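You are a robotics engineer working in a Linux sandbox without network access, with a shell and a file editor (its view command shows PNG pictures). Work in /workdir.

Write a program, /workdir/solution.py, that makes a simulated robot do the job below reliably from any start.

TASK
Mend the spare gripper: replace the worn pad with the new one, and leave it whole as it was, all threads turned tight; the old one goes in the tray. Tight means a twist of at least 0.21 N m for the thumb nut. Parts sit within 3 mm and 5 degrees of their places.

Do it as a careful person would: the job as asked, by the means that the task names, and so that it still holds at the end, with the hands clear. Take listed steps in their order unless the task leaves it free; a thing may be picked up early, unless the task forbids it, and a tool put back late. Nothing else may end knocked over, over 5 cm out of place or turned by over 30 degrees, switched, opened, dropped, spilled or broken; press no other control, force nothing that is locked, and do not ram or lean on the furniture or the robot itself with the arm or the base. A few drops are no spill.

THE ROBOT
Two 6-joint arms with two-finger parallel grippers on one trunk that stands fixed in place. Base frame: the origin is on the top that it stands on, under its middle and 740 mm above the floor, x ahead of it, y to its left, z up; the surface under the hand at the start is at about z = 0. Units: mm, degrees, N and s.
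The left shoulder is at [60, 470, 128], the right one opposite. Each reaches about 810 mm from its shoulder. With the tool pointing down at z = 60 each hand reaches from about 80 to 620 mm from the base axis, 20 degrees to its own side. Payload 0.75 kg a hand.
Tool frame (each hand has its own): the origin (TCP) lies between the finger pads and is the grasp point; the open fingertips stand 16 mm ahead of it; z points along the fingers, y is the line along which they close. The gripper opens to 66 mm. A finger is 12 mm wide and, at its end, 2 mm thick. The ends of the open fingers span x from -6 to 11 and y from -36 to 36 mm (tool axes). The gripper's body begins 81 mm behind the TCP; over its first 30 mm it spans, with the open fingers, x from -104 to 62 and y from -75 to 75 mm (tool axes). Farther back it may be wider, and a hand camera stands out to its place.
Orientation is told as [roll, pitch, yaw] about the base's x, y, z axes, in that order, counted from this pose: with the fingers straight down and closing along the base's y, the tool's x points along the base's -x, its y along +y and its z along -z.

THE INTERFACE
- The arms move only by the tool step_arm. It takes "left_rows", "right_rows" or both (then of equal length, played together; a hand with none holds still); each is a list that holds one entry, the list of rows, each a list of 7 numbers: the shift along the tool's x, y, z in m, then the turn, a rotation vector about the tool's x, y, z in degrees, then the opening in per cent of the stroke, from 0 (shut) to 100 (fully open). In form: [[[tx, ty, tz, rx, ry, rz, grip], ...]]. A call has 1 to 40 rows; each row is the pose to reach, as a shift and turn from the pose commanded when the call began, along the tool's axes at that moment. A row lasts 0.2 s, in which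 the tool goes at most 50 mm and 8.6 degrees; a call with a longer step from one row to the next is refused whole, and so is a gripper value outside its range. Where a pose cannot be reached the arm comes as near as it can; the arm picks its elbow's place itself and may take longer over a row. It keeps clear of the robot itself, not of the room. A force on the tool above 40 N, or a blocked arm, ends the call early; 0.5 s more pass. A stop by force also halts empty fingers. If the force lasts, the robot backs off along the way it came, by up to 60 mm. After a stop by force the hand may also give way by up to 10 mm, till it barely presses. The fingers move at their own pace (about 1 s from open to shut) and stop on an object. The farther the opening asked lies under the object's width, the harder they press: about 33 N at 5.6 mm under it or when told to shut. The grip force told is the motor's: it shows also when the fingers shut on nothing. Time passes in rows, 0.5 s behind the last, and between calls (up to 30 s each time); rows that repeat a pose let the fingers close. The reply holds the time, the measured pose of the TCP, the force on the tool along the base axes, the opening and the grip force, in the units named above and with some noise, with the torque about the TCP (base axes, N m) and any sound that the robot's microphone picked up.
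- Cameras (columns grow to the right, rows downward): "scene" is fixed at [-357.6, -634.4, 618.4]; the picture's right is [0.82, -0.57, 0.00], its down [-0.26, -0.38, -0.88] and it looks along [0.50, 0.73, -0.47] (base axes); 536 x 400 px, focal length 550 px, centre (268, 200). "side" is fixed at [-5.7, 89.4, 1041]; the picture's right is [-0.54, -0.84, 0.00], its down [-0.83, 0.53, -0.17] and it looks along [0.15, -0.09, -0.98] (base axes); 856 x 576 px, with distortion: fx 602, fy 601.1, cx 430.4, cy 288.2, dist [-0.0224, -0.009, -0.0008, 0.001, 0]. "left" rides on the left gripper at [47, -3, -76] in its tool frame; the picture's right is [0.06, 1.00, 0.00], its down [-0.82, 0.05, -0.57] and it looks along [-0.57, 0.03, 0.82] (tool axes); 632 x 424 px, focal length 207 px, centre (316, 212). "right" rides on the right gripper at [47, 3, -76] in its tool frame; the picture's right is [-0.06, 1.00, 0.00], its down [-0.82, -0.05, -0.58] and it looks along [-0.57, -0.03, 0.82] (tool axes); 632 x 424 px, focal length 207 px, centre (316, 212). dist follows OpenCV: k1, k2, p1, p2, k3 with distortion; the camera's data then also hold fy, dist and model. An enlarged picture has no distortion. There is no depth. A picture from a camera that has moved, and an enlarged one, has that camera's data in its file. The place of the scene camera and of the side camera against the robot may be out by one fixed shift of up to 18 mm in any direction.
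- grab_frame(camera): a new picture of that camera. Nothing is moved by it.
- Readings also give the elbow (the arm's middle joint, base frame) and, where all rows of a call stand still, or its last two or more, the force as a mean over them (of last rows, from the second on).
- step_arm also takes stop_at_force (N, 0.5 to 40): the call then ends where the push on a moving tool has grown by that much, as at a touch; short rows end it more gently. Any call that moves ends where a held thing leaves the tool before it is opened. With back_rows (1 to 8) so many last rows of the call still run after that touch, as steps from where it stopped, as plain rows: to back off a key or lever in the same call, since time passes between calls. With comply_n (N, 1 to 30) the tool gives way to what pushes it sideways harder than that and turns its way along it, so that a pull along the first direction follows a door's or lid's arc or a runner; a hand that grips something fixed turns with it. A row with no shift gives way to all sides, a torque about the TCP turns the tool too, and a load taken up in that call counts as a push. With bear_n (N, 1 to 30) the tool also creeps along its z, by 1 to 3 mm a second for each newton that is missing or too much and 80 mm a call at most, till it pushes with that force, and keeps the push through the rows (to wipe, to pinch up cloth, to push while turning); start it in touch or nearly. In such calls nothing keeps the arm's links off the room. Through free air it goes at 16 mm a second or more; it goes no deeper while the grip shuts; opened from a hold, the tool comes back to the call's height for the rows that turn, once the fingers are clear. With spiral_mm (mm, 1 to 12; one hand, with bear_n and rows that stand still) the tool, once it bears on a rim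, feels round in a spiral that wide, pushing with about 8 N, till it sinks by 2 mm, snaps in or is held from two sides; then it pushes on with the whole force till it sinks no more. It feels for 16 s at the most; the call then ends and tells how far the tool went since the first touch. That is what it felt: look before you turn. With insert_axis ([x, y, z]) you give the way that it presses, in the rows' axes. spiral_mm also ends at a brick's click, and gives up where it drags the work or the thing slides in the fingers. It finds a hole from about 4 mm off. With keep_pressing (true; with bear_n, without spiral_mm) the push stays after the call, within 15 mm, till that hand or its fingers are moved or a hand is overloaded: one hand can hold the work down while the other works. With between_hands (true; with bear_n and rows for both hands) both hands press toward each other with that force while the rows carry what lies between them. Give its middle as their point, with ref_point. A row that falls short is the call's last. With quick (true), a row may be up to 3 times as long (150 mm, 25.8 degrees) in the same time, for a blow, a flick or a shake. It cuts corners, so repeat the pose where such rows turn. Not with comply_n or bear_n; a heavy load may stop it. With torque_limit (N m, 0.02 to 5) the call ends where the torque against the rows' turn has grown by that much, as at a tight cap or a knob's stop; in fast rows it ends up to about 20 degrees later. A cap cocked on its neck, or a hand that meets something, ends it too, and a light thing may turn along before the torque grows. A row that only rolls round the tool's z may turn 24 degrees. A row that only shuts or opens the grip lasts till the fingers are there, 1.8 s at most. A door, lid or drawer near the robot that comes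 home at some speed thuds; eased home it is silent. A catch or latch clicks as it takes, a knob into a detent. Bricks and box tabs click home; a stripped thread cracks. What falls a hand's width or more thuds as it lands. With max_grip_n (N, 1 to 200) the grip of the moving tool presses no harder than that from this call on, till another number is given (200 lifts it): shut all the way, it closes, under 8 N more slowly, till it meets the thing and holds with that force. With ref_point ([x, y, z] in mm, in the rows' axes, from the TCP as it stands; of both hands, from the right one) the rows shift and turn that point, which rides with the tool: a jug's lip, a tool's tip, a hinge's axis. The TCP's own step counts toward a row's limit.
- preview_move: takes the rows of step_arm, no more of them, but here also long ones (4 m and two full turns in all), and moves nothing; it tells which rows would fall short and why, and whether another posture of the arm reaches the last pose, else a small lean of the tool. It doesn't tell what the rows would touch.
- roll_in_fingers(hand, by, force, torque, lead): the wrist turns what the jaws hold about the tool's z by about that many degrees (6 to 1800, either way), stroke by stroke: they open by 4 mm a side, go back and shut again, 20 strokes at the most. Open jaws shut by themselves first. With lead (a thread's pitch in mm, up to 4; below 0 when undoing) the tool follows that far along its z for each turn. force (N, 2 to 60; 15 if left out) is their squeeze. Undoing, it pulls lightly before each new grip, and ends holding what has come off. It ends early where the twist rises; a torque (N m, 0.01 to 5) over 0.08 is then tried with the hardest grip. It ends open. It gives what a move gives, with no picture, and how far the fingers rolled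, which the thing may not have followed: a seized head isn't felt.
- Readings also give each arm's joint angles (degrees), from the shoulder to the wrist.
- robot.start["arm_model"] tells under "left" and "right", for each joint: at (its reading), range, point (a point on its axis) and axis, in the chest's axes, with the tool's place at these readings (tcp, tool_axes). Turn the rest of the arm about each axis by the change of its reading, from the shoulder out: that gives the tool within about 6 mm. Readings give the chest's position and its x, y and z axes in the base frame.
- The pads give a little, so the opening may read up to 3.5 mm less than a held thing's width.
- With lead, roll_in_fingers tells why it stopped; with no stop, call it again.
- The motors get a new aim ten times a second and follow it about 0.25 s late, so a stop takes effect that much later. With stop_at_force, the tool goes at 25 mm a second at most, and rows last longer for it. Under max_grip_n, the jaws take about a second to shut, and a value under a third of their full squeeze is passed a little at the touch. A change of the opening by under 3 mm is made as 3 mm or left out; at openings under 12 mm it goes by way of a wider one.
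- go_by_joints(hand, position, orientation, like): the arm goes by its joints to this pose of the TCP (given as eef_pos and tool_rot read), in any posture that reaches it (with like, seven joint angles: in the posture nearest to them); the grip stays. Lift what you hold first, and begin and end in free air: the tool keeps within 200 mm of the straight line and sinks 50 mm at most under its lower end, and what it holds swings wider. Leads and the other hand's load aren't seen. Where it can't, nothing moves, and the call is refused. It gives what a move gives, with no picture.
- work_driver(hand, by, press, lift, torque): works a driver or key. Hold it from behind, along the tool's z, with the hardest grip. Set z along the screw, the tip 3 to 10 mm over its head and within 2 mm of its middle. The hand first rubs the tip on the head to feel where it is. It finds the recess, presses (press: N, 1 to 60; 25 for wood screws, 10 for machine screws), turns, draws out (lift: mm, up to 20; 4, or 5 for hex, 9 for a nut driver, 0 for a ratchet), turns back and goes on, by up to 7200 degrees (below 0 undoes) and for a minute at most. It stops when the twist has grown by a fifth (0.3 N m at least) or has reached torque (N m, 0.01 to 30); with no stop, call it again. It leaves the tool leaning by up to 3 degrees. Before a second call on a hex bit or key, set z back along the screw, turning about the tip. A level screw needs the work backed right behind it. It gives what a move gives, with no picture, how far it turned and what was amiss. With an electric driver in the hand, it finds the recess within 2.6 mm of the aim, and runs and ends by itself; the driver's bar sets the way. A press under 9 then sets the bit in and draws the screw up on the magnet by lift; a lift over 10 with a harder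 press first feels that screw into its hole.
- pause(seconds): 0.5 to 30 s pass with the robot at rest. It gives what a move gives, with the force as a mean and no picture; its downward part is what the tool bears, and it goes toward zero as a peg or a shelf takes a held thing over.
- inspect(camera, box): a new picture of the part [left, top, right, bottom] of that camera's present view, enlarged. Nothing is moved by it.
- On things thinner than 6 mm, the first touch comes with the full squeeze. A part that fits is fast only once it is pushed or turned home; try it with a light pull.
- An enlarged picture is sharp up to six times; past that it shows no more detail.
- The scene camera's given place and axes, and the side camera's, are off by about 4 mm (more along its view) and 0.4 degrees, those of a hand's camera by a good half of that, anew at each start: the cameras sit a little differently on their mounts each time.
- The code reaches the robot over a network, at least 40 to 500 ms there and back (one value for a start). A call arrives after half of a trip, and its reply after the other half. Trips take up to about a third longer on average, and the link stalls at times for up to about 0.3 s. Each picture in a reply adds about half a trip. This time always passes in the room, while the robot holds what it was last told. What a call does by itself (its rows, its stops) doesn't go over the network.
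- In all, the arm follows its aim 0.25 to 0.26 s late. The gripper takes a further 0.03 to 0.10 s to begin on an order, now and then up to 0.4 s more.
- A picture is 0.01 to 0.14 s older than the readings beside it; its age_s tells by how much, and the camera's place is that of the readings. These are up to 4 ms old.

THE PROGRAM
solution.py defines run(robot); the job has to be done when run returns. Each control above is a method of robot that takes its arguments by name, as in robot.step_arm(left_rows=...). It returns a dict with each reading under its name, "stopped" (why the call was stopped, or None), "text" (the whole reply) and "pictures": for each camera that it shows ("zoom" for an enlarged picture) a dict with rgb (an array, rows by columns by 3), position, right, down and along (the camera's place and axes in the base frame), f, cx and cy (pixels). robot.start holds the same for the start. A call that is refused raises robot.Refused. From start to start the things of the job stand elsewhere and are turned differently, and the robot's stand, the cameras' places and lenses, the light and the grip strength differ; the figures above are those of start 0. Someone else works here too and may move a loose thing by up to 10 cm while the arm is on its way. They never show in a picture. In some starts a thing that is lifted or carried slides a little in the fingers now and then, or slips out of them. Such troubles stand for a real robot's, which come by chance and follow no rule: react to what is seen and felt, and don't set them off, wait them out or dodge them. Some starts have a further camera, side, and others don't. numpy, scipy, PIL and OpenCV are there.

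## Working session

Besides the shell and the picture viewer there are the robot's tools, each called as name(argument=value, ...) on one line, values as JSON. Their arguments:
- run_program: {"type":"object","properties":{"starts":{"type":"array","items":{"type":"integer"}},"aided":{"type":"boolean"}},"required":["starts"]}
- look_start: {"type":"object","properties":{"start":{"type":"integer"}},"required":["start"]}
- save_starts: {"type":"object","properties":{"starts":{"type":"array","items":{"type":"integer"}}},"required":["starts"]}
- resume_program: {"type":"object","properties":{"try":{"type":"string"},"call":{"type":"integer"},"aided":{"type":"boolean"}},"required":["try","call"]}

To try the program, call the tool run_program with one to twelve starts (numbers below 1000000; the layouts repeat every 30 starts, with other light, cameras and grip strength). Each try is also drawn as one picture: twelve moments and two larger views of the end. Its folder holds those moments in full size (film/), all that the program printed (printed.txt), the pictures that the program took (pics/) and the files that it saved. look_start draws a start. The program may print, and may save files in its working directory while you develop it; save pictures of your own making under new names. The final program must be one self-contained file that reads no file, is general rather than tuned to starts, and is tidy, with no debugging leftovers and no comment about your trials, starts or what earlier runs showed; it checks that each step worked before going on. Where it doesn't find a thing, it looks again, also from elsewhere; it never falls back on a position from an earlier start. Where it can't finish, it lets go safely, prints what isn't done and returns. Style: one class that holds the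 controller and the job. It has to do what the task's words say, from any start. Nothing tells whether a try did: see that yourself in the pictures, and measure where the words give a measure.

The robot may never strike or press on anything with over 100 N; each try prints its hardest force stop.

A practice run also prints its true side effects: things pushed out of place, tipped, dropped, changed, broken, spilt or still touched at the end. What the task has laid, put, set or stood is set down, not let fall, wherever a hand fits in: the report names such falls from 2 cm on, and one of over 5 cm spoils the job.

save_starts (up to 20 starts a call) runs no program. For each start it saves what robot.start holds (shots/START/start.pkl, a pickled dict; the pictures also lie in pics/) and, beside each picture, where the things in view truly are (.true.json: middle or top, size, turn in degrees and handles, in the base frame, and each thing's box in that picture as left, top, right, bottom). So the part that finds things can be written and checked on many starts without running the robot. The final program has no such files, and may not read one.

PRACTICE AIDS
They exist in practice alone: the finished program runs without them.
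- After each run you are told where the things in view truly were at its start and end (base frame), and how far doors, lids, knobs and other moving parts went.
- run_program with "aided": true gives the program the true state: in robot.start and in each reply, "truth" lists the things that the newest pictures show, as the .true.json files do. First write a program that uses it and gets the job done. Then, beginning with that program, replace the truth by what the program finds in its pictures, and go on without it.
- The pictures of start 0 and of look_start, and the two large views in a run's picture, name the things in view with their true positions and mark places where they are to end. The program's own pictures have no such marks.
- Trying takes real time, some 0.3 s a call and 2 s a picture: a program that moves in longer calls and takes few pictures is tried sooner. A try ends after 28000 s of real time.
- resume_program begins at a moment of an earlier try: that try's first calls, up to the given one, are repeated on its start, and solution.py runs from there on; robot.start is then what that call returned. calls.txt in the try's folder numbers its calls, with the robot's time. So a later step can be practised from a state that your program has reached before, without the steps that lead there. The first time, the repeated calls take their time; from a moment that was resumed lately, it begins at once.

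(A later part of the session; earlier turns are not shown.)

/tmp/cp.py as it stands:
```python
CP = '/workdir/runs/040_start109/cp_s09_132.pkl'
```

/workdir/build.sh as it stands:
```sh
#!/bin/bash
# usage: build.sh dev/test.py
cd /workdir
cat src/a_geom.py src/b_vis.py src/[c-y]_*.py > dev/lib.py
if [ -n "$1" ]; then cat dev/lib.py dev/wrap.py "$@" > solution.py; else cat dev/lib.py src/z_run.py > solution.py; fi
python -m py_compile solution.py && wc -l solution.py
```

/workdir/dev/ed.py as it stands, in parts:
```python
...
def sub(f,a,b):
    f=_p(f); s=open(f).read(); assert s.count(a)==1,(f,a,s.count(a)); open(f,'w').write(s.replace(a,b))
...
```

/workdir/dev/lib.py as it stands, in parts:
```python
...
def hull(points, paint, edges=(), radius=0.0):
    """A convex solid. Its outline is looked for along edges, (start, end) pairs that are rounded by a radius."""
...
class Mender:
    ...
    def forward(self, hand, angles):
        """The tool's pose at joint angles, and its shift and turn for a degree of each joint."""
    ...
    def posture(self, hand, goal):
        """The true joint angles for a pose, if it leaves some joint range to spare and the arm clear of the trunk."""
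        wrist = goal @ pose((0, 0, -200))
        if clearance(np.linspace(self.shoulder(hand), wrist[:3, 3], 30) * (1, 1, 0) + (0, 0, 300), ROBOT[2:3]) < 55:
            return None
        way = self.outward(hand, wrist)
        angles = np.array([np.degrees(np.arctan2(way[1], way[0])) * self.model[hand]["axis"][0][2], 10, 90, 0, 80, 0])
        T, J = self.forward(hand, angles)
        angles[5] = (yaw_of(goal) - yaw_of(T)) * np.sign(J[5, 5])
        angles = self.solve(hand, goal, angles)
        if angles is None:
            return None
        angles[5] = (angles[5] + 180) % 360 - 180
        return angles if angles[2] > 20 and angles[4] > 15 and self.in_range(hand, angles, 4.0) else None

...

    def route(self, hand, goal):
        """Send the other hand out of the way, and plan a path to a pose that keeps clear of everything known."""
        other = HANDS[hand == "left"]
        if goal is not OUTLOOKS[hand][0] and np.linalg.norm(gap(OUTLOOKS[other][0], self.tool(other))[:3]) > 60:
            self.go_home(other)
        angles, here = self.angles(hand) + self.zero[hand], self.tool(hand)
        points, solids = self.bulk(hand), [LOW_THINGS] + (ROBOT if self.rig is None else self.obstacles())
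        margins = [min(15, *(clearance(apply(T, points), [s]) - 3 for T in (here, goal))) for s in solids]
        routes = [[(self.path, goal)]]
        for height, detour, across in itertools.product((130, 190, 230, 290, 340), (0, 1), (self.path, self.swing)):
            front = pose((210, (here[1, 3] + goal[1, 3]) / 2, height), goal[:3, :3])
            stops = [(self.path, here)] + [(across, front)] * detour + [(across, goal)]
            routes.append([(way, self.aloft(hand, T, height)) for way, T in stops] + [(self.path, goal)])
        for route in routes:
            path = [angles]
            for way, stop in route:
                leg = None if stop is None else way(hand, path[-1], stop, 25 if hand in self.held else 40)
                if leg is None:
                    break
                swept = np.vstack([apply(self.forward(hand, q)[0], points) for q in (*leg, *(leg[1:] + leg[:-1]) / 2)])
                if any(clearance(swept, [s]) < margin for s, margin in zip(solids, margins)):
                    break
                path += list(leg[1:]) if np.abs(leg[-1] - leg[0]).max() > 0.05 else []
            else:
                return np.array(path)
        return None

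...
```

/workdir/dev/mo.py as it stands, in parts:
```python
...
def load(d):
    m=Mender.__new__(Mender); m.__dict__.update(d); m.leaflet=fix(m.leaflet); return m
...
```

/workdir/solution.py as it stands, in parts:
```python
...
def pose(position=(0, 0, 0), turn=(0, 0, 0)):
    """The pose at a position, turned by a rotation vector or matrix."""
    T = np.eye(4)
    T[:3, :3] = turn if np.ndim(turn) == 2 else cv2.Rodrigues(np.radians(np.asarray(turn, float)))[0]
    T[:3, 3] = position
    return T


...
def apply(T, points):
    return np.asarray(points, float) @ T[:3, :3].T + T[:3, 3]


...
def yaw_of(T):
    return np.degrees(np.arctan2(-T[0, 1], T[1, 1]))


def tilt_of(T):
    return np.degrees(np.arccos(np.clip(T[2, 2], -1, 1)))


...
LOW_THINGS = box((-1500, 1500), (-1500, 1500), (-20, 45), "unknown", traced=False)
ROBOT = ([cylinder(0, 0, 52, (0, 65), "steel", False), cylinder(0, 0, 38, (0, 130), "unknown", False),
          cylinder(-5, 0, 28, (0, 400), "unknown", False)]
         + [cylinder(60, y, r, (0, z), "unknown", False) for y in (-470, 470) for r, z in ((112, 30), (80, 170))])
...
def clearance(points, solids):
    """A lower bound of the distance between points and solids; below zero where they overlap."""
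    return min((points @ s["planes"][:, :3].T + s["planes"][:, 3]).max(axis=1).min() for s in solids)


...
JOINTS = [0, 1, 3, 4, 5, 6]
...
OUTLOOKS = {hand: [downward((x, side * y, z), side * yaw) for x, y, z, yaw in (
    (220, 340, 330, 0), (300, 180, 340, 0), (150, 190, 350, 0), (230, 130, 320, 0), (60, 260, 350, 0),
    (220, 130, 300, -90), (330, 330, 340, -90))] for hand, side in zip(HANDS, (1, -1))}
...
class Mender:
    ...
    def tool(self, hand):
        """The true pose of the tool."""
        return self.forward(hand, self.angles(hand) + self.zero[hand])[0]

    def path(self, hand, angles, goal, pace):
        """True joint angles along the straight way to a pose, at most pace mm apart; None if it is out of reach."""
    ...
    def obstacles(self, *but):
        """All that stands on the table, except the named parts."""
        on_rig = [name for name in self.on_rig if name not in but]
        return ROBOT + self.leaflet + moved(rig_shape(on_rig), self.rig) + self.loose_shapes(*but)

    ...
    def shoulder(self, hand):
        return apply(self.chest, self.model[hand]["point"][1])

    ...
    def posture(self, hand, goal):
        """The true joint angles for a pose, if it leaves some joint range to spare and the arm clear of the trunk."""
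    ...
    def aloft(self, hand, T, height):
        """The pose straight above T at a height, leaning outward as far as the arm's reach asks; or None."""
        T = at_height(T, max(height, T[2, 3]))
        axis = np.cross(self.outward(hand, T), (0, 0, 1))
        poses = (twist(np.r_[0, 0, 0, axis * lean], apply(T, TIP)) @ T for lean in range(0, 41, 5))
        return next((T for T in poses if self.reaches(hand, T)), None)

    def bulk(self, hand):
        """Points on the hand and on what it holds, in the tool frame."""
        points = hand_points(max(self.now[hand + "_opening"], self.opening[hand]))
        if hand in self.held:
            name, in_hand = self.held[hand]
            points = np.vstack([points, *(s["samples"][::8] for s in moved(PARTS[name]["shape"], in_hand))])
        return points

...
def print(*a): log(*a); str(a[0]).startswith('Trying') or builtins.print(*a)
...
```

```bash
cd /workdir && cat src/a_geom.py; cat /tmp/t1.py; ls runs/042_start123/*.pkl
```

```text
"""Mend the spare gripper: swap its worn pad for the new one.

Lengths are in mm and angles in degrees; a pose is a 4 x 4 matrix in the base frame.
The arms' readings are off by millimetres and degrees, so every part is located by fitting
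its known shape to a hand camera's picture, and the hand moves relative to what it has seen.
"""
import itertools
from contextlib import contextmanager, suppress

import cv2
import numpy as np
from scipy.ndimage import gaussian_filter1d, map_coordinates
from scipy.optimize import least_squares
from scipy.spatial import ConvexHull
from scipy.spatial.transform import Rotation


# ---------------------------------------------------------------- poses

def pose(position=(0, 0, 0), turn=(0, 0, 0)):
    """The pose at a position, turned by a rotation vector or matrix."""
    T = np.eye(4)
    T[:3, :3] = turn if np.ndim(turn) == 2 else cv2.Rodrigues(np.radians(np.asarray(turn, float)))[0]
    T[:3, 3] = position
    return T


def level(position, yaw=0.0):
    return pose(position, (0, 0, yaw))


def inv(T):
    return pose(-T[:3, :3].T @ T[:3, 3], T[:3, :3].T)


def apply(T, points):
    return np.asarray(points, float) @ T[:3, :3].T + T[:3, 3]


def rotvec(R):
    return Rotation.from_matrix(R[:3, :3]).as_rotvec(degrees=True)


def gap(A, B):
    """The shift and turn that lead from pose B to pose A."""
    return np.r_[A[:3, 3] - B[:3, 3], rotvec(A[:3, :3] @ B[:3, :3].T)]


def twist(v, centre):
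    """The small motion v (shift, turn) about a centre."""
    return pose(centre + v[:3], v[3:]) @ pose(-centre)


def yaw_of(T):
    return np.degrees(np.arctan2(-T[0, 1], T[1, 1]))


def tilt_of(T):
    return np.degrees(np.arccos(np.clip(T[2, 2], -1, 1)))


def raised(T, height):
    return pose((0, 0, height)) @ T


def at_height(T, z):
    return raised(T, z - T[2, 3])


def eased(count):
    """Steps from 0 to 1 that begin and end gently."""
    t = np.linspace(0, 1, count + 1)
    return t * t * (3 - 2 * t)


DOWN = pose(turn=(0, 180, 0))


def downward(position, yaw):
    """The tool pose with the fingers straight down."""
    return level(position, yaw) @ DOWN


# ---------------------------------------------------------------- shapes

PAINTS = {"blue": (19, 45, 80), "brass": (100, 72, 25), "orange": (165, 80, 20), "brown": (72, 54, 40),
          "red": (130, 30, 27), "table": (118, 103, 84), "steel": (120, 112, 106), "dark": (46, 42, 40),
          "black": (28, 25, 23), "finger": (30, 26, 22), "unknown": (0, 0, 0)}
PAINT = {name: i for i, name in enumerate(PAINTS)}
NO_POINTS = np.zeros((0, 3))


def hull(points, paint, edges=(), radius=0.0):
    """A convex solid. Its outline is looked for along edges, (start, end) pairs that are rounded by a radius."""
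    points = np.asarray(points, float)
    samples, ways, radii = [NO_POINTS], [NO_POINTS], []
    for (a, b), r in zip(np.asarray(edges, float), np.broadcast_to(radius, len(edges))):
        length = np.linalg.norm(b - a)
        n = int(np.clip(length / 1.3, 1, 50))
        samples.append(a + np.outer((np.arange(n) + 0.5) / n, b - a))
        ways.append(np.tile((b - a) / length, (n, 1)))
        radii += [r] * n
    return {"planes": np.unique(ConvexHull(points).equations.round(6), axis=0), "paint": PAINT[paint],
            "corners": points, "samples": np.vstack(samples), "ways": np.vstack(ways), "radii": np.array(radii)}


def box(xs, ys, zs, paint, radius=0.0, traced=True):
    """A box whose edges are rounded by a radius."""
    core = np.sort([xs, ys, zs], axis=1) + np.array([radius, -radius])
    corners = np.array([(x, y, z) for x in core[0] for y in core[1] for z in core[2]])
    edges = [(corners[i], corners[i | bit]) for i in range(8) for bit in (1, 2, 4) if not i & bit]
    if radius:
        outward = np.sign(corners - corners.mean(axis=0))[:, None] * np.vstack([np.eye(3), (1 - np.eye(3)) / 2 ** 0.5])
        corners = (corners[:, None] + radius * outward).reshape(-1, 3)
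    return hull(corners, paint, edges if traced else (), radius)


def circle(count):
    angles = np.linspace(0, 2 * np.pi, count, endpoint=False)
    return np.c_[np.cos(angles), np.sin(angles), 0 * angles]


def cylinder(x, y, radius, zs, paint, traced=True):
    rims = [radius * circle(48 if radius > 6 else 16) + (x, y, z) for z in zs]
    edges = [(rim[i - 1], rim[i]) for rim in rims for i in range(len(rim))]
    sides = [[(x + hair, y + hair, z) for z in zs] for hair in (-0.01, 0.01)]
    return hull(np.vstack(rims), paint, *([edges + sides, [0] * len(edges) + [radius] * 2] if traced else []))


def moved(solids, T):
    back = inv(T)
    return [dict(s, planes=s["planes"] @ back, corners=apply(T, s["corners"]), samples=apply(T, s["samples"]),
                 ways=s["ways"] @ T[:3, :3].T) for s in solids]


def points_on(solids):
    return np.vstack([points for s in solids for points in (s["corners"], s["samples"][::4])])


def above(solids, z):
    """The corners of what stands of upright solids above a height."""
    return [dict(corners=np.maximum(s["corners"], (-np.inf, -np.inf, z))) for s in solids
            if s["corners"][:, 2].max() > z]


def pad_shape(paint):
    """A pad with its T-shaped tenon towards -y."""
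    return [box((-20, 20), (-10, 10), (0, 52), paint, 2.0), box((-7, 7), (-16, -10), (0, 24), paint),
            box((-13, 13), (-23, -16), (0, 24.5), paint, 0.5)]


# A part's origin is on its underside. "seat" is its place in the spare gripper's frame, whose origin is on the table
# under the stud of the worn jaw, with y towards the other jaw. "entry" above the seat, its "nose" meets the jaw.
# It is gripped at "grip" with the tool at one of "yaws" and the fingertips "bite" beyond that (tool axes).
# "rests" are the turns in which it can lie on the table; "area" bounds its silhouette (mm^2).
# A large thing's rough place is "doubt" times less sure than that of a small one.
# Turned by "twin" about its middle it has the same outline, and only its "holes" (y, radius) tell the two apart.
PAD = {"size": (40, 20, 52), "middle": (0, -2, 25), "area": (450, 3800),
       "seat": (0, 50, 62), "entry": 26, "nose": (0, -19, 0), "grip": (0, 0, 37), "bite": (0, 0, 5),
       "yaws": (90, -90, 0, 180),
       "rests": [(0, 0, 0), (-90, 0, 0), (90, 0, 0), (115, 0, 0), (0, 90, 0), (0, -90, 0), (180, 0, 0)]}
PARTS = {
    "worn pad": dict(PAD, shape=pad_shape("brown"), colour="brown"),
    "new pad": dict(PAD, shape=pad_shape("orange"), colour="orange"),
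    "keeper": {"shape": [box((-18, 18), (-26, 38), (0, 10), "blue")], "colour": "blue",
               "size": (36, 64, 10), "middle": (0, 6, 5), "area": (400, 3500),
               "seat": (0, 0, 88), "entry": 20, "nose": (0, 0, 0), "grip": (0, 6, 5), "bite": (0, 0, 1.5),
               "yaws": (90, -90), "rests": [(0, 0, 0)], "holes": [(0, 4.5), (-17, 3.5)], "twin": (0, 0, 180)},
    "nut": {"shape": [cylinder(0, 0, 14.7, (6.6, 17.5), "brass"), cylinder(0, 0, 8.8, (0, 6.6), "brass")],
            "colour": "brass", "size": (30, 30, 17.5), "middle": (0, 0, 12), "area": (300, 1300),
            "seat": (0, 0, 98), "entry": 10, "nose": (0, 0, 0), "grip": (0, 0, 12), "bite": (2.8, 0, 4),
            "yaws": range(-180, 180, 30), "rests": [(0, 0, 0), (43, 0, 0), (90, 0, 0), (180, 0, 0)],
            "holes": [(0, 4.8)], "twin": (180, 0, 0)},
    "tray": {"shape": [box((-65, 65), (-55, 55), (0, 30), "red", 2.0)], "colour": "red",
             "middle": (0, 0, 15), "area": (4000, 24000), "rests": [(0, 0, 0)], "doubt": 3},
}
TRAY_WALLS = [box((-65, 65), (-55, 55), (0, 4), "red"),
              *(box(xs, ys, (0, 30), "red") for side in (-1, 1) for xs, ys in (
                  ((-65, 65), (side * 51, side * 55)), ((side * 61, side * 65), (-55, 55))))]
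SPAN = 196
OTHER_JAW = level((0, SPAN, 0), 180)
JAW = [box((-20, 20), (-26, 26.3), (56, 88), "steel", 0.5),
       box((-17.5, 17.5), (26, 60), (56, 62), "steel", traced=False),
       *(box((side * inner, side * 20), ys, (62, 88), "steel") for side in (-1, 1)
         for inner, ys in ((13.3, (26.3, 35)), (7.3, (35, 40)))),
       cylinder(0, 0, 3.9, (88, 108), "steel", False), cylinder(0, -17, 3, (88, 95), "steel", False)]
BODY = [box((-50, 50), (-52, SPAN + 52), (0, 9), "black"), box((-35.5, 35.5), (-30, SPAN + 30), (9, 56), "dark", 3.0),
        box((22, 33.5), (-28, SPAN + 28), (56, 58), "steel"), box((-22, -33.5), (-28, SPAN + 28), (56, 58), "steel")]
TABLE = [box((-1500, 1500), (-1500, 1500), (-20, 0), "table", traced=False)]
LOW_THINGS = box((-1500, 1500), (-1500, 1500), (-20, 45), "unknown", traced=False)
ROBOT = ([cylinder(0, 0, 52, (0, 65), "steel", False), cylinder(0, 0, 38, (0, 130), "unknown", False),
          cylinder(-5, 0, 28, (0, 400), "unknown", False)]
         + [cylinder(60, y, r, (0, z), "unknown", False) for y in (-470, 470) for r, z in ((112, 30), (80, 170))])
LEAFLET = [hull([(x, y, z) for y in (-212, 212) for x, z in ((0, 0), (134, 266), (195, 0))], "unknown")]

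PITCH, THREAD = 1.25, 8.0         # the nut's rise for a turn, and in all
JAW_MIDDLE = np.array([0, 30, 90.0])
GROUND_SHAPE = (70, 121)
GROUND = np.array([(x, y, 0.0) for x in range(-40, 660, 10) for y in range(-600, 610, 10)])

STROKE = 66.0
TIP = np.array([3.1, 0, 16])      # the middle of the fingertips' edge in the tool frame


def seated(names):
    return [s for name in names for s in moved(PARTS[name]["shape"], pose(PARTS[name]["seat"]))]


def rig_shape(names):
    """The spare gripper with the named parts on its worn jaw."""
    return BODY + JAW + seated(names) + moved(JAW + seated(("nut", "keeper", "new pad")), OTHER_JAW)


def resting(name, turn, spot=(0, 0, 0), yaw=0.0):
    """The pose of a part that lies on a spot in one of its rests."""
    part, T = PARTS[name], level((0, 0, 0), yaw) @ pose(turn=turn)
    lowest = min(apply(T, s["corners"])[:, 2].min() for s in part["shape"])
    return pose(np.subtract(spot, (*apply(T, part["middle"])[:2], lowest))) @ T


def overturn(name, turn):
    """How far a part has to be turned to stand upright; a pad on its tenon has to go the long way round."""
    return round(360 - tilt_of(turn) if "pad" in name and turn[2, 1] > 0.5 else tilt_of(turn))


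def tumbled(name, place):
    """Poses of a part with its middle at a place, turned every way that looks different."""
    tilts = np.arange(0, 91 if name == "keeper" else 181, 22.5)
    spins = [1 if name == "nut" else max(round(16 * np.sin(np.radians(tilt))), 1) for tilt in tilts]
    return [level(place, yaw) @ pose(turn=(0, tilt, 0)) @ level((0, 0, 0), 360 * k / count)
            @ pose(np.negative(PARTS[name]["middle"]))
            for tilt, count in zip(tilts, spins) for k in range(count)
            for yaw in np.arange(0, 1 if name == "nut" and tilt % 180 == 0 else 360, 22.5)]


def middle_of(name, T):
    return apply(T, PARTS[name]["middle"])


def grasp(name, yaw=90, tilt=0):
    """A tool pose for gripping a part, in the part's frame."""
    return level(PARTS[name]["grip"], yaw) @ pose(turn=(0, 180 + tilt, 0)) @ pose(PARTS[name]["bite"] - TIP)


def finger_gap(name, hold):
    """How wide a part is between the fingers in a grasp."""
    return PARTS[name]["size"][np.abs(hold[:3, 1]).argmax()]


def finger_shape(opening):
    """What the fingers hide from their camera, in the tool frame."""
    blade = [(10, -0.5, 17), (-3, -0.5, 17), (10, 2.8, 17), (-3, 2.8, 17), (21, 3.5, -25), (21, 22, -25),
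             (-33, 7, -54), (-33, 35, -54), (20, 7, -54), (20, 35, -54)]
    knuckle = [(x, y, z) for x in (-27, 30) for y in (7.5, 34) for z in (-47, -70)]
    return [hull((np.array(points) + (0, opening / 2, 0)) * (1, side, 1), "finger")
            for side in (-1, 1) for points in (blade, knuckle)]


def fingertip_shape(opening):
    """The exact ends of the fingers, in the tool frame."""
    corners = np.array([(8.3, 0, 16), (-1.75, 0, 16.1), (8.3, 1.62, 16), (-1.75, 1.62, 16.1),
                        (11.3, 9.2, 0), (-7.2, 1.5, 0), (11.3, 1.5, 0), (-7.2, 9.2, 0)]) + (0, opening / 2, 0)
    return [hull(tip, "finger", tip[[[0, 1], [2, 4], [1, 5]]]) for tip in (corners, corners * (1, -1, 1))]


def hand_points(opening):
    """Points on the side of the gripper that faces the work, in the tool frame."""
    def grid(xs, ys, z):
        return [(x, y, z) for x in np.linspace(*xs, 9) for y in np.linspace(*ys, 7)]
    finger = [(x, side * (opening / 2 + y), z) for side in (-1, 1) for z, xs, ys in (
        (16, (-2, 8.5), (0, 2)), (8, (-5, 10), (1, 6)), (0, (-8, 12), (2, 9)), (-16, (-15, 17), (4, 16)),
        (-32, (-22, 21), (6, 23)), (-50, (-30, 28), (8, 32))) for x in xs for y in ys]
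    return np.array(finger + grid((-45, 40), (-76, 76), -78) + grid((-105, -45), (-36, 36), -80)
                    + grid((40, 68), (-24, 24), -66), float)


def clears_table(goal, opening):
    """Whether the hand points down at a pose, and keeps off the table."""
    points = hand_points(opening)
    return goal[2, 2] < -0.6 and (apply(goal, points)[:, 2] > np.where(points[:, 2] < -20, 12, 1.5)).all()


def clearance(points, solids):
    """A lower bound of the distance between points and solids; below zero where they overlap."""
    return min((points @ s["planes"][:, :3].T + s["planes"][:, 3]).max(axis=1).min() for s in solids)

import sys, pickle, glob, time
sys.path.insert(0,'/workdir')
import numpy as np
from solution import *
np.set_printoptions(precision=1, suppress=True)
m = Mender.__new__(Mender); m.__dict__.update(pickle.load(open(glob.glob('runs/038_start61/cp_s15*')[0],'rb')))
name='new pad'
for rest in PAD['rests']:
    T = resting(name, rest)
    print('REST', rest)
    for a,h in m.holds(name,T):
        st = m.stances(name,h)
        print('   awk %.1f'%a, 'lean %.0f'%(180-tilt_of(T@h)), 'gap', finger_gap(name,h), 'toolz in part', h[:3,2], 'suits', m.suits('right',name,h), [(c, int(round(tilt_of(r))), int(round(tilt_of(t)))) for c,r,t in st[:4]])
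T=m.loose[name]
for hand,h in m.grips(name,T,4): print(hand, h[:3,2], 180-tilt_of(T@h), [(c, int(round(tilt_of(r)))) for c,r,t in m.stances(name,h)[:3]])
runs/042_start123/cp_s01_0.pkl
runs/042_start123/cp_s02_17.pkl
runs/042_start123/cp_s03_77.pkl
runs/042_start123/cp_s04_87.pkl
runs/042_start123/cp_s05_96.pkl
runs/042_start123/cp_s06_107.pkl
runs/042_start123/cp_s07_124.pkl
runs/042_start123/cp_s08_140.pkl
runs/042_start123/cp_s09_157.pkl
runs/042_start123/cp_s10_160.pkl
runs/042_start123/cp_s11_173.pkl
runs/042_start123/cp_s12_184.pkl
runs/042_start123/cp_s13_189.pkl
runs/042_start123/cp_s14_202.pkl
runs/042_start123/cp_s15_205.pkl
runs/042_start123/cp_s16_224.pkl
runs/042_start123/cp_s17_227.pkl
runs/042_start123/cp_s18_242.pkl
runs/042_start123/cp_s19_244.pkl
runs/042_start123/cp_s20_244.pkl
runs/042_start123/cp_s21_244.pkl
runs/042_start123/cp_s22_244.pkl
runs/042_start123/cp_s23_244.pkl
runs/042_start123/cp_s24_244.pkl
runs/042_start123/cp_s25_244.pkl
runs/042_start123/cp_t09_159.pkl
runs/042_start123/cp_t12_186.pkl
runs/042_start123/cp_t16_226.pkl
runs/042_start123/cp_t18_242.pkl
runs/042_start123/cp_t19_244.pkl
runs/042_start123/cp_t20_244.pkl
runs/042_start123/cp_t21_244.pkl
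runs/042_start123/cp_t22_244.pkl
runs/042_start123/cp_t23_244.pkl
runs/042_start123/cp_t24_244.pkl
runs/042_start123/cp_t25_244.pkl
runs/042_start123/mo_173.pkl
runs/042_start123/mo_202.pkl
runs/042_start123/mo_242.pkl
runs/042_start123/rec.pkl
```

```bash
cd /workdir && cat > /tmp/t3.py <<'EOF'
import sys, pickle, glob, time
sys.path.insert(0,'/workdir')
import numpy as np
from solution import *
np.set_printoptions(precision=1, suppress=True, linewidth=200)
for cp in ('cp_s18','cp_s19'):
    m = Mender.__new__(Mender); m.__dict__.update(pickle.load(open(glob.glob('runs/042_start123/%s*'%cp)[0],'rb')))
    hand='right'; goal=OUTLOOKS[hand][0]
    here=m.tool(hand); print(cp,'here',here[:3,3], tilt_of(here), yaw_of(here), m.angles(hand), 'aim', m.aim[hand])
    print('range', np.array(m.model[hand]['range'])[JOINTS].tolist())
    angles=m.angles(hand)+m.zero[hand]
    points, solids = m.bulk(hand), [LOW_THINGS] + m.obstacles()
    margins = [min(15, *(clearance(apply(T, points), [s]) - 3 for T in (here, goal))) for s in solids]
    print('margins', np.array(margins)[:12])
    for height in (130,190,230,290,340):
        front = pose((210, (here[1, 3] + goal[1, 3]) / 2, height), goal[:3, :3])
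        print(height, [None if m.aloft(hand,T,height) is None else 'ok' for T in (here,front,goal)])
    print('posture here', m.posture(hand, here))
    wrist = here @ pose((0,0,-200)); print(wrist[:3,3], clearance(np.linspace(m.shoulder(hand), wrist[:3, 3], 30) * (1, 1, 0) + (0, 0, 300), ROBOT[2:3]))
EOF
python /tmp/t3.py; grep -n "242\b" runs/042_start123/calls.txt | head -3; python - <<'EOF'
import pickle
r=pickle.load(open('/workdir/runs/042_start123/rec.pkl','rb'))
print(type(r), len(r))
for k in (241,242,243):
    x=r[k]
    print(k, {kk:(vv if kk!='text' else vv[:900]) for kk,vv in (x[2] if isinstance(x,(list,tuple)) else x).items() if kk in ('text','stopped')} if not isinstance(x,str) else x)
EOF
```

```text
cp_s18 here [-44.  128.5 144. ] 153.18358179365728 90.87288142158263 [100.4  34.3  59.2  -1.2  58.7   6.2] aim [100.4  34.3  59.2  -1.2  58.7   6.2]
range [[-175.0, 175.0], [-104.0, 70.0], [2.0, 178.0], [-175.0, 175.0], [-105.0, 126.0], [-175.0, 175.0]]
margins [15.  15.  15.   9.3 15.  15.  15.  15.  15.  15.  15.  15. ]
130 [None, 'ok', 'ok']
190 [None, 'ok', 'ok']
230 [None, 'ok', 'ok']
290 [None, 'ok', 'ok']
340 [None, 'ok', 'ok']
posture here None
[-30.1  39.3 322.5] -8.60077214141344
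cp_s19 here [-43.6 129.4 183.4] 154.2818073221446 90.49266099707758 [100.4  35.6  49.2  -1.1  68.6   6.4] aim [100.4  35.2  50.1  -1.1  67.6   5.9]
range [[-175.0, 175.0], [-104.0, 70.0], [2.0, 178.0], [-175.0, 175.0], [-105.0, 126.0], [-175.0, 175.0]]
margins [15.  15.  15.  10.6 15.  15.  15.  15.  15.  15.  15.  15. ]
130 [None, 'ok', 'ok']
190 [None, 'ok', 'ok']
230 [None, 'ok', 'ok']
290 [None, 'ok', 'ok']
340 [None, 'ok', 'ok']
posture here None
[-30.4  43.6 363.6] -9.321420190783346
242:242 480.7 s step_arm
<class 'list'> 245
241 {'stopped': None, 'text': "time: 480.7\nleft_eef_pos: [222.9, 346.6, 332.7]\nleft_tool_rot: [0.6, -1.6, 1.6]\nleft_wrist_force: [-0.8, 0.2, 0.3]\nleft_moment: [0.0, 0.0, 0.02]\nleft_opening: 65.3\nleft_finger_force: 0.1\nleft_joint angles: [38.6, -26.1, 0.0, 94.8, -1.6, 110.4, 39.6]\nleft_elbow: [-1.1, 519.2, 423.9]\nright_eef_pos: [-47.2, 131.5, 147.3]\nright_tool_rot: [2.0, -27.8, 94.0]\nright_wrist_force: [0.8, -3.9, 0.1]\nright_moment: [0.01, -0.06, -0.02]\nright_opening: 65.9\nright_finger_force: 0.1\nright_joint angles: [100.5, 34.3, 0.0, 59.2, -1.3, 58.6, 6.4]\nright_elbow: [20.1, -254.9, 342.0]\nright hand out of reach, approached as far as the arm can: row 12 (row 12: the arm would meet the robot's body; short by 6.0 mm and 1.0 degrees)\nright joints allow a turn about the tool's z of: [150.0, -130.0]\nchest position: [-0.1, 0.1, 127.9]\nchest axes: [[1.0, 0.0, 0.0], [0.0, 1.0, 0.0], [0.0, 0.0, 1.0]]"}
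242 {'stopped': None, 'text': 'every row is in reach'}
243 {'stopped': None, 'text': "time: 501.2\nleft_eef_pos: [222.9, 346.7, 332.7]\nleft_tool_rot: [0.6, -1.6, 1.7]\nleft_wrist_force: [-0.3, 0.5, 0.5]\nleft_moment: [-0.01, 0.02, 0.0]\nleft_opening: 65.3\nleft_finger_force: 0.1\nleft_joint angles: [38.5, -26.1, 0.0, 94.8, -1.5, 110.4, 39.6]\nleft_elbow: [-1.1, 519.2, 423.9]\nright_eef_pos: [-46.6, 132.2, 186.7]\nright_tool_rot: [2.0, -26.7, 93.6]\nright_wrist_force: [0.9, -4.5, -1.5]\nright_moment: [-0.01, 0.01, -0.03]\nright_opening: 65.9\nright_finger_force: 0.0\nright_joint angles: [100.4, 35.5, 0.0, 49.2, -1.1, 68.5, 6.5]\nright_elbow: [20.0, -250.9, 338.0]\nright joints allow a turn about the tool's z of: [160.0, -120.0]\nchest position: [-0.1, 0.1, 127.9]\nchest axes: [[1.0, 0.0, 0.0], [0.0, 1.0, 0.0], [0.0, 0.0, 1.0]]"}
```

```bash
cd /workdir/dev && cat ed.py && cat > /tmp/e1.py <<'EOF'
from ed import *
sub('a_geom','''LEAFLET = [hull(''','''BEHIND_MAST = hull(np.vstack([ROBOT[2]["corners"] - (back, 0, 0) for back in (0, 900)]), "unknown")
LEAFLET = [hull(''')
sub('e_plan','''        """The true joint angles for a pose, if it leaves some joint range to spare and the arm clear of the trunk."""
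        wrist = goal @ pose((0, 0, -200))
        if clearance(np.linspace(self.shoulder(hand), wrist[:3, 3], 30) * (1, 1, 0) + (0, 0, 300), ROBOT[2:3]) < 55:
''','''        """The true joint angles for a pose, if it leaves some joint range to spare and the arm before the trunk."""
        wrist = goal @ pose((0, 0, -200))
        if clearance(np.linspace(self.shoulder(hand), wrist[:3, 3], 30) * (1, 1, 0) + (0, 0, 300), [BEHIND_MAST]) < 55:
''')
sub('e_plan','''    def route(self, hand, goal):
''','''    def routes(self, hand, here, goal):
        """Ever longer ways between two poses, each as the kind of path and the end pose of its legs."""
        yield [(self.path, goal)]
        for rise, height, detour, across in itertools.product(
                (1, 0), (130, 190, 230, 290, 340), (0, 1), (self.path, self.swing)):
            front = pose((210, (here[1, 3] + goal[1, 3]) / 2, height), goal[:3, :3])
            stops = [(self.path, here)] * rise + [(across, front)] * detour + [(across, goal)]
            yield [(way, self.aloft(hand, T, height)) for way, T in stops] + [(self.path, goal)]

    def route(self, hand, goal):
''')
sub('e_plan','''        routes = [[(self.path, goal)]]
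        for height, detour, across in itertools.product((130, 190, 230, 290, 340), (0, 1), (self.path, self.swing)):
            front = pose((210, (here[1, 3] + goal[1, 3]) / 2, height), goal[:3, :3])
            stops = [(self.path, here)] + [(across, front)] * detour + [(across, goal)]
            routes.append([(way, self.aloft(hand, T, height)) for way, T in stops] + [(self.path, goal)])
        for route in routes:
''','''        for route in self.routes(hand, here, goal):
''')
EOF
PYTHONPATH=. python /tmp/e1.py && cd .. && ./build.sh && cat >> /tmp/t3.py <<'EOF'
    t=time.time(); p=m.route(hand,goal); print('route', None if p is None else len(p), time.time()-t)
    if p is not None:
        for q in p[::3]: T=m.forward(hand,q)[0]; print('   ',T[:3,3], (T@pose((0,0,-200)))[:3,3])
EOF
python /tmp/t3.py | tail -30; cat dev/t_go.py res.sh
```

```text
def _p(f): return '/workdir/' + (f if '.' in f else 'src/%s.py' % f)
def sub(f,a,b):
    f=_p(f); s=open(f).read(); assert s.count(a)==1,(f,a,s.count(a)); open(f,'w').write(s.replace(a,b))
def cut(f,a,b,new):
    """replace from the start of a up to (not including) b"""
    f=_p(f); s=open(f).read(); assert s.count(a)==1,(f,a,s.count(a)); i=s.index(a); j=s.index(b,i+1) if b else len(s); open(f,'w').write(s[:i]+new+s[j:])
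1815 solution.py
cp_s18 here [-44.  128.5 144. ] 153.18358179365728 90.87288142158263 [100.4  34.3  59.2  -1.2  58.7   6.2] aim [100.4  34.3  59.2  -1.2  58.7   6.2]
range [[-175.0, 175.0], [-104.0, 70.0], [2.0, 178.0], [-175.0, 175.0], [-105.0, 126.0], [-175.0, 175.0]]
margins [15.  15.  15.   9.3 15.  15.  15.  15.  15.  15.  15.  15. ]
130 [None, 'ok', 'ok']
190 [None, 'ok', 'ok']
230 [None, 'ok', 'ok']
290 [None, 'ok', 'ok']
340 [None, 'ok', 'ok']
posture here None
[-30.1  39.3 322.5] -8.60077214141344
route None 0.9226598739624023
cp_s19 here [-43.6 129.4 183.4] 154.2818073221446 90.49266099707758 [100.4  35.6  49.2  -1.1  68.6   6.4] aim [100.4  35.2  50.1  -1.1  67.6   5.9]
range [[-175.0, 175.0], [-104.0, 70.0], [2.0, 178.0], [-175.0, 175.0], [-105.0, 126.0], [-175.0, 175.0]]
margins [15.  15.  15.  10.6 15.  15.  15.  15.  15.  15.  15.  15. ]
130 [None, 'ok', 'ok']
190 [None, 'ok', 'ok']
230 [None, 'ok', 'ok']
290 [None, 'ok', 'ok']
340 [None, 'ok', 'ok']
posture here None
[-30.4  43.6 363.6] -9.321420190783346
route None 0.8783557415008545
MAXCALLS = 60
def run(robot):
    m = Dev.restore(robot, CP)
    m.balked = False
    m.ncall = 0; m.chaos = 0
    try: m.run()
    except TooLong: pass
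    finally: m.save()
#!/bin/bash
# usage: res.sh run checkpoint-glob test.py  -> builds with CP set, prints call number
f=$(ls /workdir/runs/$1/cp_$2*.pkl | tail -1); echo "CP = '$f'" > /tmp/cp.py; shift; shift; /workdir/build.sh /tmp/cp.py "$@"; echo $f
```

```bash
cd /workdir && cat > /tmp/t4.py <<'EOF'
import sys, pickle, glob, time
sys.path.insert(0,'/workdir')
import numpy as np
from solution import *
np.set_printoptions(precision=1, suppress=True, linewidth=200)
m = Mender.__new__(Mender); m.__dict__.update(pickle.load(open(glob.glob('runs/042_start123/cp_s19*')[0],'rb')))
hand='right'; goal=OUTLOOKS[hand][0]
here=m.tool(hand); angles=m.angles(hand)+m.zero[hand]
points, solids = m.bulk(hand), [LOW_THINGS] + m.obstacles()
margins = [min(15, *(clearance(apply(T, points), [s]) - 3 for T in (here, goal))) for s in solids]
for i,route in enumerate(m.routes(hand,here,goal)):
    path=[angles]; why='OK'
    for k,(way,stop) in enumerate(route):
        leg = None if stop is None else way(hand, path[-1], stop, 40)
        if leg is None: why='leg %d none (%s)'%(k, stop is None); break
        swept = np.vstack([apply(m.forward(hand, q)[0], points) for q in leg])
        bad=[(j,round(clearance(swept,[s]),1)) for j,(s,mg) in enumerate(zip(solids,margins)) if clearance(swept,[s])<mg]
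        if bad: why='leg %d %s'%(k,bad); break
        path+=list(leg[1:])
    print(i, why)
EOF
python /tmp/t4.py
```

```text
0 leg 0 [(3, np.float64(-27.1))]
1 leg 0 none (True)
2 leg 0 none (True)
3 leg 0 none (True)
4 leg 0 none (True)
5 leg 0 none (True)
6 leg 0 none (True)
7 leg 0 none (True)
8 leg 0 none (True)
9 leg 0 none (True)
10 leg 0 none (True)
11 leg 0 none (True)
12 leg 0 none (True)
13 leg 0 none (True)
14 leg 0 none (True)
15 leg 0 none (True)
16 leg 0 none (True)
17 leg 0 none (True)
18 leg 0 none (True)
19 leg 0 none (True)
20 leg 0 none (True)
21 leg 0 [(3, np.float64(-27.1))]
22 leg 0 [(3, np.float64(-10.0))]
23 leg 0 [(3, np.float64(-27.4))]
24 leg 0 [(3, np.float64(-8.4))]
25 leg 0 [(3, np.float64(-27.1))]
26 leg 0 [(3, np.float64(-10.0))]
27 leg 0 [(3, np.float64(-27.4))]
28 leg 0 [(3, np.float64(-10.7))]
29 leg 0 [(3, np.float64(-27.1))]
30 leg 0 [(3, np.float64(-10.0))]
31 leg 0 [(3, np.float64(-27.4))]
32 leg 0 [(3, np.float64(-11.4))]
33 leg 0 [(3, np.float64(-27.1))]
34 leg 0 [(3, np.float64(-10.0))]
35 leg 0 [(3, np.float64(-27.4))]
36 leg 0 [(3, np.float64(-11.2))]
37 leg 0 [(3, np.float64(-27.1))]
38 leg 0 [(3, np.float64(-9.8))]
39 leg 0 [(3, np.float64(-27.4))]
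40 leg 0 [(3, np.float64(-9.3))]
```

```bash
cd /workdir/dev && cat > /tmp/e1.py <<'EOF'
from ed import *
sub('e_plan','''        for rise, height, detour, across in itertools.product(
                (1, 0), (130, 190, 230, 290, 340), (0, 1), (self.path, self.swing)):
            front = pose((210, (here[1, 3] + goal[1, 3]) / 2, height), goal[:3, :3])
            stops = [(self.path, here)] * rise + [(across, front)] * detour + [(across, goal)]
            yield [(way, self.aloft(hand, T, height)) for way, T in stops] + [(self.path, goal)]
''','''        ends = here[1, 3], goal[1, 3]
        for rise, height, detour, across in itertools.product(
                (1, 0), (130, 190, 230, 290, 340), ([], [np.mean(ends)], ends), (self.path, self.swing)):
            in_front = [(across, pose((210, y, height), goal[:3, :3])) for y in detour]
            stops = [(self.path, here)] * rise + in_front + [(across, goal)]
            yield [(way, self.aloft(hand, T, height)) for way, T in stops] + [(self.path, goal)]
''')
EOF
PYTHONPATH=. python /tmp/e1.py && cd .. && ./build.sh && python /tmp/t3.py | tail -50; sed -i 's/MAXCALLS = 60/MAXCALLS = 260/' dev/t_go.py; ./res.sh 042_start123 s17 dev/t_go.py
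```

```text
1816 solution.py
130 [None, 'ok', 'ok']
190 [None, 'ok', 'ok']
230 [None, 'ok', 'ok']
290 [None, 'ok', 'ok']
340 [None, 'ok', 'ok']
posture here None
[-30.1  39.3 322.5] -8.60077214141344
route 45 1.4456970691680908
    [-44.  128.5 144. ] [-30.1  39.3 322.5]
    [-25.6 133.1 147.5] [-14.6  45.1 326.8]
    [ 21.  141.2 156.3] [ 25.2  56.6 337.5]
    [ 82.7 144.2 167.5] [ 78.8  64.8 351. ]
    [144.2 138.6 178.3] [133.5  65.2 364. ]
    [190.5 128.5 186.2] [175.4  60.1 373.5]
    [208.7 123.1 189.3] [192.   56.8 377.2]
    [225.9 101.  201.2] [207.9  39.2 390.6]
    [260.7  35.9 226.3] [240.8 -14.3 418.8]
    [284.  -65.5 245.1] [ 264.7 -100.3  441.1]
    [ 277.4 -179.1  243.1] [ 262.7 -198.8  441.6]
    [ 247.2 -273.6  221.1] [ 239.6 -281.5  420.8]
    [ 217.3 -328.9  196.4] [ 215.9 -330.2  396.4]
    [ 212.3 -338.7  200.6] [ 212.3 -338.7  400.6]
    [ 221.7 -336.4  294.9] [ 221.7 -336.4  494.9]
cp_s19 here [-43.6 129.4 183.4] 154.2818073221446 90.49266099707758 [100.4  35.6  49.2  -1.1  68.6   6.4] aim [100.4  35.2  50.1  -1.1  67.6   5.9]
range [[-175.0, 175.0], [-104.0, 70.0], [2.0, 178.0], [-175.0, 175.0], [-105.0, 126.0], [-175.0, 175.0]]
margins [15.  15.  15.  10.6 15.  15.  15.  15.  15.  15.  15.  15. ]
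130 [None, 'ok', 'ok']
190 [None, 'ok', 'ok']
230 [None, 'ok', 'ok']
290 [None, 'ok', 'ok']
340 [None, 'ok', 'ok']
posture here None
[-30.4  43.6 363.6] -9.321420190783346
route 46 1.398500680923462
    [-43.6 129.4 183.4] [-30.4  43.6 363.6]
    [-25.2 133.2 184.1] [-14.7  48.4 364.9]
    [ 21.4 139.8 185.5] [ 25.4  57.8 367.8]
    [ 82.7 142.1 187. ] [ 79.   64.5 371.3]
    [143.9 137.2 188.3] [133.4  64.7 374.4]
    [190.3 128.6 189. ] [175.3  60.5 376.5]
    [208.7 124.  189.3] [192.   57.7 377.2]
    [224.5 104.1 200.4] [206.7  41.9 389.6]
    [257.8  45.1 224.3] [238.   -6.4 416.5]
    [282.8 -48.3 244.1] [263.2 -85.5 439.7]
    [ 281.6 -157.2  246. ] [ 265.7 -179.6  444.1]
    [ 255.7 -253.8  227.9] [ 246.4 -264.1  427.5]
    [ 224.4 -317.5  202.5] [ 221.5 -320.1  402.5]
    [ 210. -340.  190.] [ 210. -340.  390.]
    [ 220.6 -335.2  261.3] [ 220.6 -335.2  461.3]
    [ 220. -340.  330.] [ 220. -340.  530.]
1962 solution.py
/workdir/runs/042_start123/cp_s17_227.pkl
```

resume_program(try="042_start123", call=227, aided=true)

```text
start 123: the program ran to its end; ended at 878 s after 239 calls; force stops 0; side effects: none; picture: runs/043_start123/film.png
truly, at the start (base frame, mm): finger pad middle [270.0, 24.0, 88.0], turned 90.0 degrees; pad keeper middle [270.0, 62.0, 93.0], turned 90.0 degrees; new pad middle [176.0, 156.0, 26.0], turned 47.0 degrees; pad keeper middle [270.0, -122.0, 93.0], turned -90.0 degrees; thumb nut middle [270.0, 68.0, 107.0], turned -90.0 degrees; thumb nut middle [270.0, -128.0, 107.0], turned -90.0 degrees; worn pad middle [270.0, -84.0, 88.0], turned -90.0 degrees; scrap tray top [237.0, -306.0, 4.0], turned -81.0 degrees; leaflet middle [470.0, -114.0, 133.0], turned -93.0 degrees; tray middle [237.0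, -306.0, 15.0], turned -81.0 degrees
truly, at the end (base frame, mm): finger pad middle [270.0, 24.0, 88.0], turned 90.0 degrees; pad keeper middle [270.0, 62.0, 93.0], turned 90.0 degrees; new pad middle [270.0, -84.0, 88.0], turned -90.0 degrees; pad keeper middle [270.0, -122.0, 93.0], turned -90.0 degrees; thumb nut middle [270.0, 68.0, 107.0], turned -90.0 degrees; thumb nut middle [270.0, -128.0, 107.0], turned -173.0 degrees; worn pad middle [241.0, -305.0, 30.0], turned 9.0 degrees; scrap tray top [237.0, -306.0, 4.0], turned -81.0 degrees; tray middle [237.0, -306.0, 15.0], turned -81.0 degrees; leaflet middle [470.0, -114.0, 133.0], turned -93.0 degrees
The new pad is in, the nut is tight and the worn pad is in the tray.
```

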